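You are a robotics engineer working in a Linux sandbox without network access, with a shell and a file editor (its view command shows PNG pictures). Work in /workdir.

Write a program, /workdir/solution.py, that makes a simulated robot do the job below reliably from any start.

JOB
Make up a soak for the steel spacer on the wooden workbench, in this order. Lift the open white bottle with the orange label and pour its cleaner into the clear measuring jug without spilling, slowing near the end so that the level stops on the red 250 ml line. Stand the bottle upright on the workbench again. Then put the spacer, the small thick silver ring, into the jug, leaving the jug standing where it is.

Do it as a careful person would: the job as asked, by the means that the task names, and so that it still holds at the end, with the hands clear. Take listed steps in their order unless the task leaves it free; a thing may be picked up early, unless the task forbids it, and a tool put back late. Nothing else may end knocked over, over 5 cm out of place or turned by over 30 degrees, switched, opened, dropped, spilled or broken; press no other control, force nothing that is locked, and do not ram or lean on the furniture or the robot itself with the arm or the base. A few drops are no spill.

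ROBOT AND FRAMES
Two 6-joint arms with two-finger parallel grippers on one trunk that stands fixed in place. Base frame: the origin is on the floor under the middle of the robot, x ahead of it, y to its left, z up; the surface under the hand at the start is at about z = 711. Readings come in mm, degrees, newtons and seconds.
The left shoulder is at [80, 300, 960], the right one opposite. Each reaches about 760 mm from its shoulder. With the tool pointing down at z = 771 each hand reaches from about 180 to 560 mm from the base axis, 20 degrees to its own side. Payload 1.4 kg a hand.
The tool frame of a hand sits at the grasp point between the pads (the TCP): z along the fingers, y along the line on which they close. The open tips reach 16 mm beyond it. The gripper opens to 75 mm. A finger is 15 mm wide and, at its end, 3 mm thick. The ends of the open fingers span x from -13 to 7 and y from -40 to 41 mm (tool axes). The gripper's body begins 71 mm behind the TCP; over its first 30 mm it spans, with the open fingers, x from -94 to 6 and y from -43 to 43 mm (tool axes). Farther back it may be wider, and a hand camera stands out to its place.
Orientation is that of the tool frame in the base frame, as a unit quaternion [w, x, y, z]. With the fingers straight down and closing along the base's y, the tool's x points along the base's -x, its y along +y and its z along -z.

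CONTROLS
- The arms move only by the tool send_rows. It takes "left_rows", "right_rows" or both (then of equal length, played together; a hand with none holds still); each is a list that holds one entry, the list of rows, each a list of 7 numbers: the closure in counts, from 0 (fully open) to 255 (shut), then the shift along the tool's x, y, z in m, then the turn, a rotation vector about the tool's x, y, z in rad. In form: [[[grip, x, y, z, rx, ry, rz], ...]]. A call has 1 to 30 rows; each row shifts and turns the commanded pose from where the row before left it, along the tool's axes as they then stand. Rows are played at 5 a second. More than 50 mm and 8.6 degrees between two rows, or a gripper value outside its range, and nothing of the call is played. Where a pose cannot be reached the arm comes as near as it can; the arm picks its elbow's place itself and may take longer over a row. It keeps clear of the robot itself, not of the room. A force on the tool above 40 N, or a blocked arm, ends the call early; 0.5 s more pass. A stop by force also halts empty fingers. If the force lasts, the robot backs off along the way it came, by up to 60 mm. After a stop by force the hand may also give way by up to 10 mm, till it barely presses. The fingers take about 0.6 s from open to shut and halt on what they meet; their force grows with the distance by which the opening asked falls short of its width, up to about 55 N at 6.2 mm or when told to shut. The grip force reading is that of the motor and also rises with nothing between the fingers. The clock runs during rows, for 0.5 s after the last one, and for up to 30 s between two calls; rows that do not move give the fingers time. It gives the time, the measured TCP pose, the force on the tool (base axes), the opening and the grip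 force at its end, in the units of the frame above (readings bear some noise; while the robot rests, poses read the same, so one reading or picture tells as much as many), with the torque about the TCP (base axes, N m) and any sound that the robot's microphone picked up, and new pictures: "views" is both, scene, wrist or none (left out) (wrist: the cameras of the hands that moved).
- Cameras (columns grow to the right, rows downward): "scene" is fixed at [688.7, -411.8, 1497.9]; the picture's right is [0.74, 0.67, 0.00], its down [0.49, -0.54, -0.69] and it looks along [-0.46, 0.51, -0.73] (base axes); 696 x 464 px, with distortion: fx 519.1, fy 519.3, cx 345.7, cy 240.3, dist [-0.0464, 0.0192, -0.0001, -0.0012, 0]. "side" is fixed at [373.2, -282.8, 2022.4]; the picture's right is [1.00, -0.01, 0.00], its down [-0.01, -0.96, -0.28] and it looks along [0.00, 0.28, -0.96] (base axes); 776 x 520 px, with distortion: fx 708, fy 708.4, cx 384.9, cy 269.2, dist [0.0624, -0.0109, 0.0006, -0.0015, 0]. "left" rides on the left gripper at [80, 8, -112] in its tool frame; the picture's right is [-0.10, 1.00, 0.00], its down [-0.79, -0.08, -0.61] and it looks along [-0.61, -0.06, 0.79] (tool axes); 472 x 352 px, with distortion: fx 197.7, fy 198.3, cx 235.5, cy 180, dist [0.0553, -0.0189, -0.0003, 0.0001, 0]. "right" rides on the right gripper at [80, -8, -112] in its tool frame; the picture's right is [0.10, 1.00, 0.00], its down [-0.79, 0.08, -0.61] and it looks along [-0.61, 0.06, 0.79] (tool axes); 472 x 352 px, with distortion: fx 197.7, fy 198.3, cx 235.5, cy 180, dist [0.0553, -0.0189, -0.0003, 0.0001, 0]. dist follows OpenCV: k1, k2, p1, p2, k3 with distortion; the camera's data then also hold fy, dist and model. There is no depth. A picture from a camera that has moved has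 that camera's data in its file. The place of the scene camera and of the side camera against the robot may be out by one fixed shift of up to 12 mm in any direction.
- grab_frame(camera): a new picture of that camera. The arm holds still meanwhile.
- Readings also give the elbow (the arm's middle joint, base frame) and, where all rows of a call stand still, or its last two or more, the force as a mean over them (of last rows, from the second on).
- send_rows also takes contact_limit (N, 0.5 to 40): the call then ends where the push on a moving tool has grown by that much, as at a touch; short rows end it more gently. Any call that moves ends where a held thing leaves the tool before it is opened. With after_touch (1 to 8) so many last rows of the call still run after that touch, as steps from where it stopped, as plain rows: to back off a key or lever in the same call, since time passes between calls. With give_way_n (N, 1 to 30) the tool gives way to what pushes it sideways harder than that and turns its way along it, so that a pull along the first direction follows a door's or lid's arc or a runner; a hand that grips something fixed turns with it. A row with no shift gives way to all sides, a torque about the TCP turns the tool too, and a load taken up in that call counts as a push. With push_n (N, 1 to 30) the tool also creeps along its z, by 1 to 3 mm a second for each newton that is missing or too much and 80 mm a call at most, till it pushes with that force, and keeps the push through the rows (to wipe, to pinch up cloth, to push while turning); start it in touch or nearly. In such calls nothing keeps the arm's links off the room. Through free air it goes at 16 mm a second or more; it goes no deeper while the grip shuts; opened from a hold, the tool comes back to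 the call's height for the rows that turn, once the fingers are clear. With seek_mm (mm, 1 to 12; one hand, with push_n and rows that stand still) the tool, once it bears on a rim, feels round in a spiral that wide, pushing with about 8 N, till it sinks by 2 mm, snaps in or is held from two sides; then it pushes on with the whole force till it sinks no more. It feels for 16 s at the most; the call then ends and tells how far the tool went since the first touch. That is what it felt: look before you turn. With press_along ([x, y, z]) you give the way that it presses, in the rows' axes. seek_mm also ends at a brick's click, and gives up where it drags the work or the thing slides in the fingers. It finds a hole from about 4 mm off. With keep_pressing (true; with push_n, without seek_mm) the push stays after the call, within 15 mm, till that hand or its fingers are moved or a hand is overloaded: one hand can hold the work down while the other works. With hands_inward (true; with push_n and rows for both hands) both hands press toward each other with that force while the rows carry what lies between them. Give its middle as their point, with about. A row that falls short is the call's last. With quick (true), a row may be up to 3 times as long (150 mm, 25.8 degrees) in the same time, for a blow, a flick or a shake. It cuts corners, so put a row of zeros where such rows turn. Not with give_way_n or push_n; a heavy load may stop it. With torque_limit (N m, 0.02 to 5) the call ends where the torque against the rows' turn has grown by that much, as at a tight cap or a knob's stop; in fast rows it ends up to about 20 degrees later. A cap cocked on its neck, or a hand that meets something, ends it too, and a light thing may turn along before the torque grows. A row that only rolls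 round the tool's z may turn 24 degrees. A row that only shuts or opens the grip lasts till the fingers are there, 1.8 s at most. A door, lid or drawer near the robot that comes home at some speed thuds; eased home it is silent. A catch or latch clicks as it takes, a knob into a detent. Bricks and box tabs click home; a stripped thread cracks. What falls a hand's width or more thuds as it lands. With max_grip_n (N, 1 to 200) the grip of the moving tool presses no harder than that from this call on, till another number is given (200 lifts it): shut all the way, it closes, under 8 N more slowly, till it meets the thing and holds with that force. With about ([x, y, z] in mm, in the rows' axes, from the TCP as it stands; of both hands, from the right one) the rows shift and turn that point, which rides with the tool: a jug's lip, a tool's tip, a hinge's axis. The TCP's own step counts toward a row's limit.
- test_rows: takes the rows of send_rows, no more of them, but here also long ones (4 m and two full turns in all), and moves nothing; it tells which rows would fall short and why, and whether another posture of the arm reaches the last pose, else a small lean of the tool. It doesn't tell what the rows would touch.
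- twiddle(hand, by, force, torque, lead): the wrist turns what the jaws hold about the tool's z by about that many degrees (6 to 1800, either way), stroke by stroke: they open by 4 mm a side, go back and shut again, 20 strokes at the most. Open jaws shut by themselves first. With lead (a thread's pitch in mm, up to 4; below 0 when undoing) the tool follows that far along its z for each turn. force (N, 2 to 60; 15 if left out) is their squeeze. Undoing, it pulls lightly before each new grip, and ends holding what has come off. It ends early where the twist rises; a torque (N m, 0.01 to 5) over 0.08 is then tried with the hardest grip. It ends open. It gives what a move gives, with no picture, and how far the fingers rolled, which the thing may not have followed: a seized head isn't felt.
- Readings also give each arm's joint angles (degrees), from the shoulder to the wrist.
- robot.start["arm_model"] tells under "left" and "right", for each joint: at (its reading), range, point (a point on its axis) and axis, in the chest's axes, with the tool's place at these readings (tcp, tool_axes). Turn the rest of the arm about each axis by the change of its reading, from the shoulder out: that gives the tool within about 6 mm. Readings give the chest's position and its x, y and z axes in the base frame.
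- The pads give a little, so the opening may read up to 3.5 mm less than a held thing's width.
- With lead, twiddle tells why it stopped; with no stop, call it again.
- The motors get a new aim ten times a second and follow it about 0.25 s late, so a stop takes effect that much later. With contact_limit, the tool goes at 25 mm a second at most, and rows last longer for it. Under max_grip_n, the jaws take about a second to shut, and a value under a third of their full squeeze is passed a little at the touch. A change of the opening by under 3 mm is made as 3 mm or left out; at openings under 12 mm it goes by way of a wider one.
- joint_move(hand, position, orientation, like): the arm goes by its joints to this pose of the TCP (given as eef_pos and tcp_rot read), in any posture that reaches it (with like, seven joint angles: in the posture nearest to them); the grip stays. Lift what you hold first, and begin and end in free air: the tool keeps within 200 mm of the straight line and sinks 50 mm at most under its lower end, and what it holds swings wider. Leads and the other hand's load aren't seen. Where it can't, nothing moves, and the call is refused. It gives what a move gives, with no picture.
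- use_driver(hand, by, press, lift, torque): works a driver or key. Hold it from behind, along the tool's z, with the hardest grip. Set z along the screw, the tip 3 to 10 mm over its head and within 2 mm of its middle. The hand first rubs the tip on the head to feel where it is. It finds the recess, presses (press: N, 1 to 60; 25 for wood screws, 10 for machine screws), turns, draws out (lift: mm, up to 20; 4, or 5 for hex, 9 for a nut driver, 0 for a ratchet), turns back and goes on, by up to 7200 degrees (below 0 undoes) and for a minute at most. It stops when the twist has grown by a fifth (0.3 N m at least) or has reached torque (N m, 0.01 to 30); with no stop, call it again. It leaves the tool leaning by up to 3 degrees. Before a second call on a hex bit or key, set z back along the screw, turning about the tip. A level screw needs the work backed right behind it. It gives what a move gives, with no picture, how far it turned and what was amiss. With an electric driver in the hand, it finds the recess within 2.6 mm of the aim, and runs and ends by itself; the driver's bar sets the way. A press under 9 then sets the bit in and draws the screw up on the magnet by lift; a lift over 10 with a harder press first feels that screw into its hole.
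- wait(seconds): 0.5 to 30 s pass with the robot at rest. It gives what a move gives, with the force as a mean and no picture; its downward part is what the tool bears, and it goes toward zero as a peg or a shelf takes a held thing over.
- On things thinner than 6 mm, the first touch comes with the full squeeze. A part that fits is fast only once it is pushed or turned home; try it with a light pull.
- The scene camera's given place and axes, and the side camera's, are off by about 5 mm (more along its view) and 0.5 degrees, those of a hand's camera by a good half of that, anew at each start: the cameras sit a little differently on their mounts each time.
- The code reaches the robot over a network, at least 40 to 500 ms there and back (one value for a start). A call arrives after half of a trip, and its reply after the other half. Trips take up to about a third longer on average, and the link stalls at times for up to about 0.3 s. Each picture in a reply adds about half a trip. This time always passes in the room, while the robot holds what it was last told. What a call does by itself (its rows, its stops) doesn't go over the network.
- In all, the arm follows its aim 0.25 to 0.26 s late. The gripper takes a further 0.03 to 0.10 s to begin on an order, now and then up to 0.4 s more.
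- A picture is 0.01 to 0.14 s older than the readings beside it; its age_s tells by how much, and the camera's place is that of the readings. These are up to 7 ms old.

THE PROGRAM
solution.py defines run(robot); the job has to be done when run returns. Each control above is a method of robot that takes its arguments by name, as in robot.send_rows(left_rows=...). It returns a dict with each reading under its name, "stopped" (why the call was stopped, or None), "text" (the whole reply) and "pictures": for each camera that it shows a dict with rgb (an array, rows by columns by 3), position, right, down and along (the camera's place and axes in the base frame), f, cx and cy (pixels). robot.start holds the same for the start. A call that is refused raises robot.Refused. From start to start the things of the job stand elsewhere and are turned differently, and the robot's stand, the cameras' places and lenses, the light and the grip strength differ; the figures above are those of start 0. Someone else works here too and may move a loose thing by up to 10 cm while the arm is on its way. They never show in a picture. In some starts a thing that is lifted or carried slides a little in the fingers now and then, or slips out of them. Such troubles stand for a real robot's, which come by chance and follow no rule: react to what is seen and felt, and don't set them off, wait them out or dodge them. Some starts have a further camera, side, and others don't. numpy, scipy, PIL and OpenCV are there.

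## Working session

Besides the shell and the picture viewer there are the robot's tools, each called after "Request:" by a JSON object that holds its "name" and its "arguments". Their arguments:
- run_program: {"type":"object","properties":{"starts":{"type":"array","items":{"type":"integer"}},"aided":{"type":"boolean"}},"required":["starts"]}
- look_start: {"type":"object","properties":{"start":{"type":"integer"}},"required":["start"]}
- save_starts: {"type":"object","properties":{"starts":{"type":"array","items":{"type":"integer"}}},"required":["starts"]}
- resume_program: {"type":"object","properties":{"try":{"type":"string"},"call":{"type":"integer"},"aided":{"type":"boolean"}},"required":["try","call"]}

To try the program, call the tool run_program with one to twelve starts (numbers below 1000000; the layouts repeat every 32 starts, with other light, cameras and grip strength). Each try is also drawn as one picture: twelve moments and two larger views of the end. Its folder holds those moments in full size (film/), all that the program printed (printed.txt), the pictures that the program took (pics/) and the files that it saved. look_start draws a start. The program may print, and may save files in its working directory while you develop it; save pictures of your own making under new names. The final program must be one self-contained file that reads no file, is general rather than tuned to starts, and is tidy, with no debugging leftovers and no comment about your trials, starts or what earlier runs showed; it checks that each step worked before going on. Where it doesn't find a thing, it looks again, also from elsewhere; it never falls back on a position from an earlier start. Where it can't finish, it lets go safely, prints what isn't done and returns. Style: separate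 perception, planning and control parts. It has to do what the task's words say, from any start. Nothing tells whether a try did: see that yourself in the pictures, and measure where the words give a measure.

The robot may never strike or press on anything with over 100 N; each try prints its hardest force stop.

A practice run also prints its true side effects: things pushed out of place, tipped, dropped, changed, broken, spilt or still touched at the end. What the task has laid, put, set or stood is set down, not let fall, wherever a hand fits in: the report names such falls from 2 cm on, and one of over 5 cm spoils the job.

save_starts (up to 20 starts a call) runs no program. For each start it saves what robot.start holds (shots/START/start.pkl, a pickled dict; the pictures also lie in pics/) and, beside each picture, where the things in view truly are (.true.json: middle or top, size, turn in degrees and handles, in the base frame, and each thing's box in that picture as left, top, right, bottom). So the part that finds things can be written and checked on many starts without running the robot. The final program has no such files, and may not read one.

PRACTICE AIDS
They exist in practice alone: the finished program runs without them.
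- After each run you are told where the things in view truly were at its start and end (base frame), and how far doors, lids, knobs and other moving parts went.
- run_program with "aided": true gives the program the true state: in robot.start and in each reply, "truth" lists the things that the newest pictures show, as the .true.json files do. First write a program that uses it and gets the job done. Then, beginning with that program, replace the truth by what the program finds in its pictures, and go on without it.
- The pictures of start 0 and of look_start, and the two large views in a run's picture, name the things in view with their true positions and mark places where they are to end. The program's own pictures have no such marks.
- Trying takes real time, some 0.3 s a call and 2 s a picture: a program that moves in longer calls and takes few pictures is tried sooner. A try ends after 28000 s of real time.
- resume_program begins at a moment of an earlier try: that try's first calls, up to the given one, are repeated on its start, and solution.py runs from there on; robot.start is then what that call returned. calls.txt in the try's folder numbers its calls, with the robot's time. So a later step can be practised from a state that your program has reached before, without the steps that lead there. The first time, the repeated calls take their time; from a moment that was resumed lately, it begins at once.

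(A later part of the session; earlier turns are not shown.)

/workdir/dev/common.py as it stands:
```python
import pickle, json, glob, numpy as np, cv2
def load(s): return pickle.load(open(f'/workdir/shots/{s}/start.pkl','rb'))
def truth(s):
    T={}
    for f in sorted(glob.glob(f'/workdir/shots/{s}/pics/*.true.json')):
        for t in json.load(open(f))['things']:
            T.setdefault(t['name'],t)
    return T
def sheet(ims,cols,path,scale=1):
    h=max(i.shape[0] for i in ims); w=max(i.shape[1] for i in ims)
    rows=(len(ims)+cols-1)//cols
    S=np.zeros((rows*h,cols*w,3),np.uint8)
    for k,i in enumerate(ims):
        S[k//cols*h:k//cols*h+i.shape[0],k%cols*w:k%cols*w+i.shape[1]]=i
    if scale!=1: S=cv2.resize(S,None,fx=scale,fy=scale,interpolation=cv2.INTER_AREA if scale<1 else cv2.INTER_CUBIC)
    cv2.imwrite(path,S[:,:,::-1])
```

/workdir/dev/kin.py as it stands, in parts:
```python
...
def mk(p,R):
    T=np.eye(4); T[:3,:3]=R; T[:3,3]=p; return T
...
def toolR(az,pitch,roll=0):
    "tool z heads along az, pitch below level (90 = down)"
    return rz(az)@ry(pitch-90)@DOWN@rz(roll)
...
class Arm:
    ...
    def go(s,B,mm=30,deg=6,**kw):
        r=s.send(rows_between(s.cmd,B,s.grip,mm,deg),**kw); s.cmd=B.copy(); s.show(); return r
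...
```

View /workdir/v/a.png

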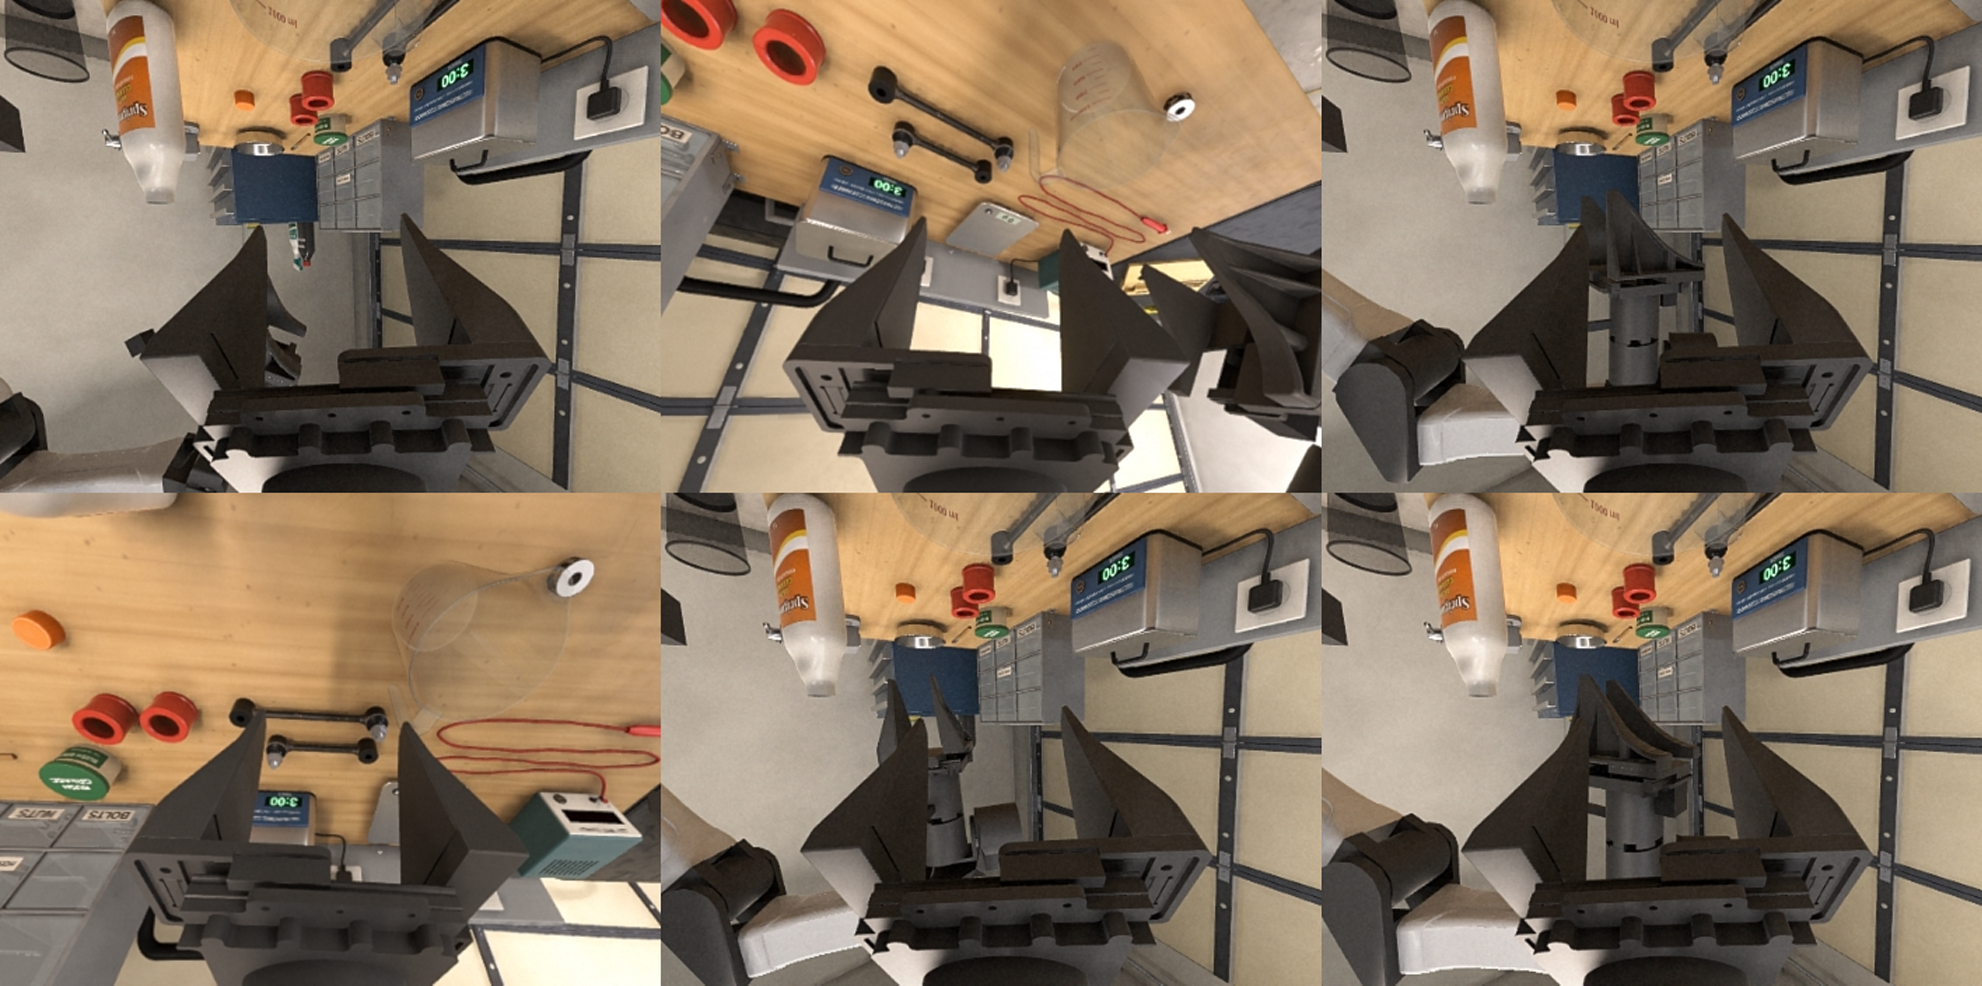

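```bash
cd /workdir/dev; cat >> kin.py <<'E'
L1,L2,A2,L4,L6,X6=264.0,252.3,-13.76,74.0,166.0,44.3
def ik(T,h='right'):
    s=1 if h=='right' else -1
    R=T[...,:3,:3];p=T[...,:3,3]
    W=p-L6*R[...,2]-X6*R[...,0]-np.array([60,-300*s,960.])
    q1=np.arctan2(W[...,1],W[...,0]); r=np.hypot(W[...,0],W[...,1])-20
    e=np.stack([np.cos(q1),np.sin(q1),0*q1],-1); n=np.stack([-np.sin(q1),np.cos(q1),0*q1],-1)
    d=R[...,2]
    q5=np.arcsin(np.clip((d*n).sum(-1),-1,1))
    a=np.arctan2((d*e).sum(-1),d[...,2])%(2*np.pi)
    r4=r-L4*np.sin(a); z4=W[...,2]-L4*np.cos(a)
    D=np.hypot(r4,z4); c=(D**2-L1**2-L2**2)/(2*L1*L2)
    el=np.arccos(np.where(abs(c)<1,c,np.nan))
    q2=np.arctan2(r4,z4)-np.arctan2(L2*np.sin(el),L1+L2*np.cos(el))
    q3=el-np.radians(A2); q4=a-q2-q3
    x0=np.cos(a)[...,None]*e-np.sin(a)[...,None]*np.array([0,0,1.])
    y0=np.cross(d,x0)
    q6=np.arctan2((R[...,0]*y0).sum(-1),(R[...,0]*x0).sum(-1))
    return np.degrees(np.stack([s*q1,q2,q3,q4,np.pi/2+s*q5,s*q6],-1))
LO=np.array([-140,-80,10,-80,10,-110]);HI=np.array([160,110,168,80,170,110])
def margin(q): return np.nan_to_num(np.minimum(q-LO,HI-q).min(-1),nan=-99)
E
python3 -c "
from kin import *
from common import *
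np.set_printoptions(precision=1,suppress=True,linewidth=200)
print(ik(mk([421.5,63.2,998.5],toolR(-60,30)),'left'),'[23.7, 0.7, 0.0, 116.8, 8.5, 59.6, -19.7]')
print(ik(mk([418.4,-124.6,1049.5],toolR(30,60))),'[25.6, 11.8, 0.0, 77.8, 60.9, 87.9, -3.4]')
print(ik(mk([418.4,-81,958.9],toolR(0,90,60))),'[25.6, 34.0, 0.0, 65.1, 80.1, 90.4, 83.6]')
for s in range(32):
    T=truth(s);b=T['bath cleaner bottle'];c=np.array(b['centre']);o=f'{s} {c[:2]} '
    for h in ['right','left']:
      for az in [b['yaw'],b['yaw']+180]:
        az=(az+180)%360-180
        for ph in range(0,90,5):
            R=toolR(az,ph);p=np.array([c[0],c[1],711+125])
            q=np.array([ik(mk(p-k*np.array([np.cos(np.radians(az)),np.sin(np.radians(az)),0]),R),h) for k in (0,80)])
            if margin(q).min()>0: o+=f'| {h} az {az:.0f} pitch {ph} q {q[1].round()}';break
    print(o)
"
```

```text
[ 23.6   0.7 117.    7.9 120.9 -20.2] [23.7, 0.7, 0.0, 116.8, 8.5, 59.6, -19.7]
[25.6 11.5 78.3 60.3 92.2 -3.8] [25.6, 11.8, 0.0, 77.8, 60.9, 87.9, -3.4]
[25.4 34.6 64.3 81.1 90.  85.4] [25.6, 34.0, 0.0, 65.1, 80.1, 90.4, 83.6]
0 [ 382. -142.] | right az -31 pitch 20 q [ 64.  29. 122.  43.  21. 104.]| left az -31 pitch 10 q [ 69.  40. 135. -72.  52.   8.]
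1 [ 345. -172.] | right az -48 pitch 45 q [ 55.  22. 118.  53.  47. 109.]| left az -48 pitch 10 q [ 67.  39. 140. -78.  72.   3.]
2 [ 434. -171.] | right az -30 pitch 10 q [ 55.  28. 136.  -8.  11.  66.]| left az -30 pitch 5 q [ 65.  48. 123. -75.  55.   3.]
3 [ 373. -251.] | right az -70 pitch 55 q [ 34.  22. 114.  54.  56. 107.]| right az 110 pitch 85 q [   0.   21.  113.   48.   95. -110.]| left az -70 pitch 5 q [ 55.  49. 120. -74. 105.  -1.]
4 [ 407. -195.] | right az 44 pitch 25 q [-12.   4. 165. -39. 139. -32.]
5 [ 471. -285.] | right az -7 pitch 25 q [ 11.  10. 167. -61.  73.   8.]
6 [ 456. -252.] | right az 50 pitch 10 q [-28.  27. 148. -43. 165. -40.]
7 [ 414. -273.] | right az -33 pitch 10 q [ 45.  22. 162. -54.  16.  39.]| left az -33 pitch 0 q [ 71.  60. 100. -70.  52.   0.]
8 [ 461. -157.] | right az -42 pitch 15 q [ 52.  43. 100.  52.  16. 105.]| left az -42 pitch 5 q [ 53.  47. 128. -80.  79.   1.]
9 [ 337. -278.] | right az 64 pitch 35 q [ -38.   14.  134.   48.  143. -110.]| left az -116 pitch 0 q [ 43.  69.  78. -57. 163.  -0.]
10 [493. -81.] | right az -21 pitch 5 q [ 56.  43. 127. -59.  14.  20.]| left az -21 pitch 10 q [ 54.  42. 129. -69.  57.   7.]
11 [ 380. -233.] | right az 38 pitch 35 q [-17. -11. 165. -14. 132. -39.]
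12 [ 379. -146.] | right az 99 pitch 40 q [  -4.   31.  106.   58.  138. -109.]| left az -81 pitch 10 q [ 37.  40. 132. -69. 133.  -9.]
13 [ 372. -192.] | right az 102 pitch 60 q [  -2.   25.  109.   55.  119. -106.]| right az -78 pitch 80 q [ 30.  24. 108.  51.  80. 108.]| left az -78 pitch 5 q [ 44.  47. 129. -79. 124.  -3.]
14 [ 383. -254.] | right az -19 pitch 30 q [ 40.  -8. 168. -21.  42.  40.]| left az -19 pitch 0 q [ 79.  63.  93. -66.  30.   0.]
15 [ 389. -263.] | right az -65 pitch 40 q [ 38.  26. 113.  55.  42. 110.]| left az -65 pitch 5 q [ 57.  51. 116. -72.  98.  -1.]
16 [ 371. -299.] | right az 98 pitch 80 q [ -11.   20.  113.   50.   99. -110.]| right az -82 pitch 60 q [ 23.  21. 114.  53.  61. 107.]| left az -82 pitch 0 q [ 52.  59. 104. -73. 120.  -0.]
17 [ 333. -195.] | right az 71 pitch 25 q [ -25.   14.  141.   37.  154. -104.]| left az -109 pitch 0 q [ 37.  58. 107. -75. 162.  -0.]
18 [ 488. -232.] | right az -33 pitch 10 q [ 40.  31. 143. -53.  19.  30.]| left az -33 pitch 0 q [ 61.  59. 102. -72.  62.   0.]
19 [ 406. -146.] | right az -30 pitch 10 q [ 62.  34. 121.  38.  10. 104.]| left az -30 pitch 10 q [ 67.  41. 131. -70.  54.   7.]
20 [ 439. -302.] | right az -8 pitch 35 q [  7.  -5. 166. -35.  77.   9.]
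21 [ 410. -222.] | right az 113 pitch 85 q [   5.   29.  101.   51.   95. -108.]| right az -67 pitch 50 q [ 37.  31. 101.  59.  51. 108.]| left az -67 pitch 5 q [ 50.  49. 121. -75. 107.  -2.]
22 [ 347. -182.] | right az -15 pitch 15 q [ 70.   9. 161.  -9.  16.  70.]| left az -15 pitch 0 q [ 83.  56. 112. -78.  22.   0.]
23 [ 381. -282.] | right az -10 pitch 45 q [ 17. -21. 166.  -7.  72.  19.]| left az -10 pitch 0 q [ 82.  73.  69. -52.  18.   0.]
24 [ 392. -244.] | right az -24 pitch 15 q [ 50.  12. 167. -44.  21.  43.]| left az -24 pitch 0 q [ 76.  60. 102. -71.  38.   0.]
25 [ 376. -216.] | right az 2 pitch 45 q [ 28. -19. 165.  -8.  72.  19.]| left az 2 pitch 10 q [81. 65. 63. 19. 12. 56.]
26 [ 377. -252.] | right az 51 pitch 10 q [-39.  19. 149.  10. 170. -88.]
27 [ 444. -280.] | right az -43 pitch 10 q [ 41.  25. 144. -21.  12.  57.]| left az -43 pitch 0 q [ 64.  60. 101. -71.  69.   0.]
28 [ 432. -226.] | right az 42 pitch 15 q [-21.  20. 164. -63. 150. -27.]
29 [ 384. -252.] | right az -58 pitch 35 q [ 43.  25. 118.  52.  37. 109.]| left az -58 pitch 5 q [ 61.  50. 120. -74.  87.   0.]
30 [ 400. -147.] | right az 32 pitch 35 q [ 16.  -7. 168. -34. 103.  -9.]
31 [ 464. -206.] | right az -39 pitch 10 q [ 48.  32. 127.   3.  11.  71.]| left az -39 pitch 5 q [ 59.  51. 115. -71.  71.   2.]
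```

```bash
cd /workdir/dev; sed -i 's/np.pi\/2+s\*q5/np.pi\/2-s*q5/' kin.py; cat > e2.py <<'E'
def chk(A,T):
    q=ik(T,A.h); print('  plan q',q.round(),margin(q).round()); return margin(q)>-3
def run(robot):
    Tr={t['name']:t for t in robot.start['truth']}
    b=np.array(Tr['bath cleaner bottle']['centre']);j=np.array(Tr['measuring jug']['centre'])
    L=Arm(robot,'left');R=Arm(robot,'right')
    def at(c,az,pitch,d,z): return mk([c[0]-d*np.cos(np.radians(az)),c[1]-d*np.sin(np.radians(az)),z],toolR(az,pitch))
    R.go(mk([380,-330,1000],toolR(0,65)))
    R.go(mk([330,-430,1000],toolR(20,45)))
    for az,p,d,z in [(70,30,170,930),(70,25,130,900),(60,25,150,880),(50,30,110,920),(30,40,130,960),(0,40,110,990),(-39,35,120,990),(-39,25,140,930),(-39,25,100,990),(0,50,60,1020)]:
        T=at(b,az,p,d,z)
        if chk(R,T): R.go(T); robot.grab_frame(camera='right')
    R.go(mk([350,-400,1020],toolR(0,50)))
    for az,p,d,z in [(-70,60,130,900),(-70,40,130,850),(-70,30,110,820),(-65,20,110,810),(-65,15,90,810),(-65,15,130,830),(-50,40,100,920),(-40,60,40,950)]:
        T=at(j,az,p,d,z)
        if chk(L,T): L.go(T); robot.grab_frame(camera='left')
    L.go(mk([440,130,1000],toolR(-70,25)))
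    # gripper seen by the other hand
    for roll in [0,-45,45]:
      for g in [0,140]:
        R.grip=g
        R.go(mk([490,10,900],toolR(40,80,roll))); robot.grab_frame(camera='left'); robot.grab_frame(camera='scene'); robot.grab_frame(camera='side')
E
python3 - <<'E'
s=open('e2.py').read()
s=s[:s.index("    # gripper seen")]
open('e2.py','w').write(s)
E
cat kin.py e2.py > ../solution.py
```

```text
(no output)
```

Request:
{"name": "run_program", "arguments": {"starts": [31], "aided": true}}

```text
start 31: the program ran to its end; ended at 35 s after 40 calls; force stops 0; side effects: none; picture: runs/004_start31/film.png
truly, at the start (base frame, mm): bath cleaner bottle middle [464.0, -206.0, 835.0], turned -39.0 degrees; measuring jug middle [507.0, 56.0, 783.0], turned -179.0 degrees; wooden workbench top [710.0, -137.0, 711.0], turned -90.0 degrees; thick steel spacer middle [535.0, 270.0, 720.0], turned -95.0 degrees; lid middle [550.0, -430.0, 723.0], turned -90.0 degrees; red bar bush middle [660.0, -310.0, 733.0], turned -90.0 degrees; red bar bush middle [670.0, -400.0, 733.0], turned -90.0 degrees; red test probe middle [650.0, 453.0, 722.0], turned 90.0 degrees; two-core probe lead middle [718.0, 293.0, 714.0]; long end link middle [650.0, -106.0, 742.0], turned -90.0 degrees; short end link nut middle [715.0, -160.0, 759.0], turned 90.0 degrees; short end link middle [715.0, -84.0, 742.0], turned 90.0 degrees; long end link nut middle [650.0, -5.0, 759.0], turned -90.0 degrees; vice jaw middle [360.0, -720.0, 781.0], slid to 0.0 (shut 0.0, open 80.0); grease tub lid middle [780.0, -480.0, 760.0], turned -90.0 degrees; test supply power key middle [805.0, 374.0, 738.0], slid to -0.0 (shut 0.0, open 2.0)
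truly, at the end (base frame, mm): bath cleaner bottle middle [464.0, -206.0, 835.0], turned -39.0 degrees; measuring jug middle [507.0, 56.0, 783.0], turned -179.0 degrees; wooden workbench top [710.0, -137.0, 711.0], turned -90.0 degrees; thick steel spacer middle [535.0, 270.0, 720.0], turned -95.0 degrees; long end link nut middle [650.0, -5.0, 759.0], turned -90.0 degrees; lid middle [550.0, -430.0, 723.0], turned -90.0 degrees; vice jaw middle [360.0, -720.0, 781.0], slid to 0.0 (shut 0.0, open 80.0); long end link middle [650.0, -106.0, 742.0], turned -90.0 degrees; vice screw bar middle [285.0, -720.0, 757.0], turned to 0.0 degrees (shut 0.0, open 200.0); red bar bush middle [670.0, -400.0, 733.0], turned -90.0 degrees; red bar bush middle [660.0, -310.0, 733.0], turned -90.0 degrees; two-core probe lead middle [718.0, 293.0, 714.0]; short end link middle [715.0, -84.0, 742.0], turned 90.0 degrees
truly, parts that move: vice jaw slides from 0 (shut) to 80 (open) mm: 0 at the start, 0 to 0 on the way, 0 at the end; test supply power key slides from 0 (shut) to 2 (open) mm: -0 at the start, -0 to -0 on the way, -0 at the end; vice screw bar turns from 0 (shut) to 200 (open) degrees: 0 at the start, 0 to 0 on the way, 0 at the end; parts scale tare button slides from 0 (shut) to 2 (open) mm: -0 at the start, -0 to -0 on the way, -0 at the end
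6. ] [-0.6   0.87 -0.06] q [47.4, 11.5, 0.0, 103.8, 58.2, 154.5, 81.7] F [-0.4, 3.0, -2.2] Tq [0.02, 0.06, -0.04] w 74.9 0.0
  plan q [ 19.  -7. 108.  40. 102.  15.] 40.0
 right t 19.0 pos [403.8, -205.0, 1021.5] err [-0.2  1.   1.5] [ 0.04 -0.86 -0.11] q [19.5, -7.3, 0.0, 108.4, 39.8, 102.6, 15.2] F [0.0, 0.4, -0.3] Tq [0.01, -0.07, -0.1] w 74.9 0.0
 right t 21.1 pos [350.5, -400.1, 1020.3] err [ 0.5 -0.1  0.3] [-0.35 -0.49 -0.37] q [-24.6, -17.5, 0.0, 116.3, 43.3, 74.8, -19.1] F [-1.3, 0.7, -0.9] Tq [-0.06, -0.03, -0.07] w 74.9 0.0
  plan q [ 12.  25.  94.  45.  65. -55.] 35.0
 left t 24.2 pos [460.4, 180.9, 902.1] err [-2.1  2.7  2.1] [ 0.2  -0.04  0.51] q [11.4, 23.7, 0.0, 94.4, 44.9, 65.1, -54.3] F [-6.8, 1.3, -1.8] Tq [0.06, -0.03, 0.1] w 74.9 0.0
  plan q [  5.  24. 114.  15.  46. -55.] 36.0
 left t 25.7 pos [465.0, 177.8, 855.6] err [ 2.5 -0.4  5.6] [ 0.14 -1.04 -0.1 ] q [4.6, 23.6, 0.0, 113.9, 15.2, 46.1, -54.8] F [1.8, -0.5, 2.1] Tq [0.08, 0.05, 0.05] w 74.9 0.0
  plan q [  4.  31. 120.  -6.  38. -48.] 28.0
 left t 26.8 pos [471.4, 159.3, 824.4] err [ 2.  -0.1  4.4] [ 0.42 -0.56 -0.07] q [4.2, 30.0, 0.0, 119.9, -5.3, 38.2, -48.7] F [0.5, 0.2, 2.3] Tq [0.06, 0.02, 0.04] w 74.9 0.0
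  plan q [  3.  34. 133. -39.  34. -33.] 24.0
 left t 27.9 pos [463.6, 154.9, 813.6] err [ 3.1 -0.8  3.6] [ 0.12 -0.77  0.09] q [2.9, 33.7, 0.0, 132.3, -38.7, 34.0, -33.1] F [2.0, 0.2, 1.0] Tq [0.07, 0.05, 0.06] w 74.9 0.0
  plan q [  5.  39. 132. -53.  33. -25.] 23.0
 left t 28.7 pos [470.2, 140.0, 812.0] err [1.2 2.4 2. ] [ 0.17 -0.12  0.57] q [4.3, 38.7, 0.0, 132.6, -52.9, 33.3, -24.5] F [-0.4, 2.1, 2.1] Tq [0.07, 0.03, 0.03] w 74.9 0.0
  plan q [ -2.  32. 136. -44.  28. -31.] 18.0
 left t 29.8 pos [453.1, 172.6, 827.8] err [ 1.  -1.2 -2.2] [0.02 0.27 0.44] q [-1.3, 32.3, 0.0, 136.3, -45.1, 28.2, -30.1] F [1.7, -1.7, -1.3] Tq [0.01, -0.03, 0.06] w 74.9 0.0
  plan q [ 16.   7. 122.   6.  65. -23.] 46.0
 left t 31.4 pos [440.8, 133.2, 914.4] err [-1.9  0.6 -5.6] [-0.11  0.6  -0.16] q [15.8, 7.5, 0.0, 123.0, 5.4, 64.2, -23.5] F [0.5, 0.7, -2.1] Tq [-0.03, -0.1, -0.05] w 74.9 0.1
  plan q [ 26.  27.  81.  43.  83. -12.] 37.0
 left t 32.9 pos [475.0, 82.2, 951.8] err [-1.4  0.5  1.8] [-0.2  -0.54 -0.2 ] q [26.4, 25.8, 0.0, 81.6, 42.8, 83.2, -12.0] F [-6.7, 4.1, -2.9] Tq [-0.02, -0.07, -0.09] w 74.9 0.1
 left t 35.2 pos [441.4, 129.2, 997.9] err [ 1.4 -0.8 -2.1] [0.41 1.02 0.26] q [8.0, 5.4, 0.0, 112.2, 18.4, 37.2, -38.5] F [5.5, -0.7, 1.2] Tq [0.05, 0.11, 0.11] w 74.9 0.0
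```

```bash
cd /workdir/dev; cat >> common.py <<'E'
def pics(run,cam):
    out=[]
    for f in sorted(glob.glob(f'/workdir/runs/{run}*/pics/*_{cam}.png')):
        d=json.load(open(f[:-4]+'.json')); d={k:(np.array(v) if isinstance(v,list) else v) for k,v in d.items()}
        d['rgb']=cv2.imread(f)[:,:,::-1].copy(); d['file']=f; d['n']=int(f.split('/')[-1].split('_')[0]); out.append(d)
    return out
def tag(im,t,s=0.6):
    im=np.ascontiguousarray(im).copy(); cv2.putText(im,str(t),(5,18),0,s,(255,255,0),2); return im
E
python3 -c "
from common import *
sheet([tag(p['rgb'][::-1,::-1],p['n']) for p in pics('004','right')[1:]],3,'../v/a.png',1.2)
sheet([tag(p['rgb'][::-1,::-1],p['n']) for p in pics('004','left')[1:7]],3,'../v/b.png',1.4)
"
```

```text
(no output)
```

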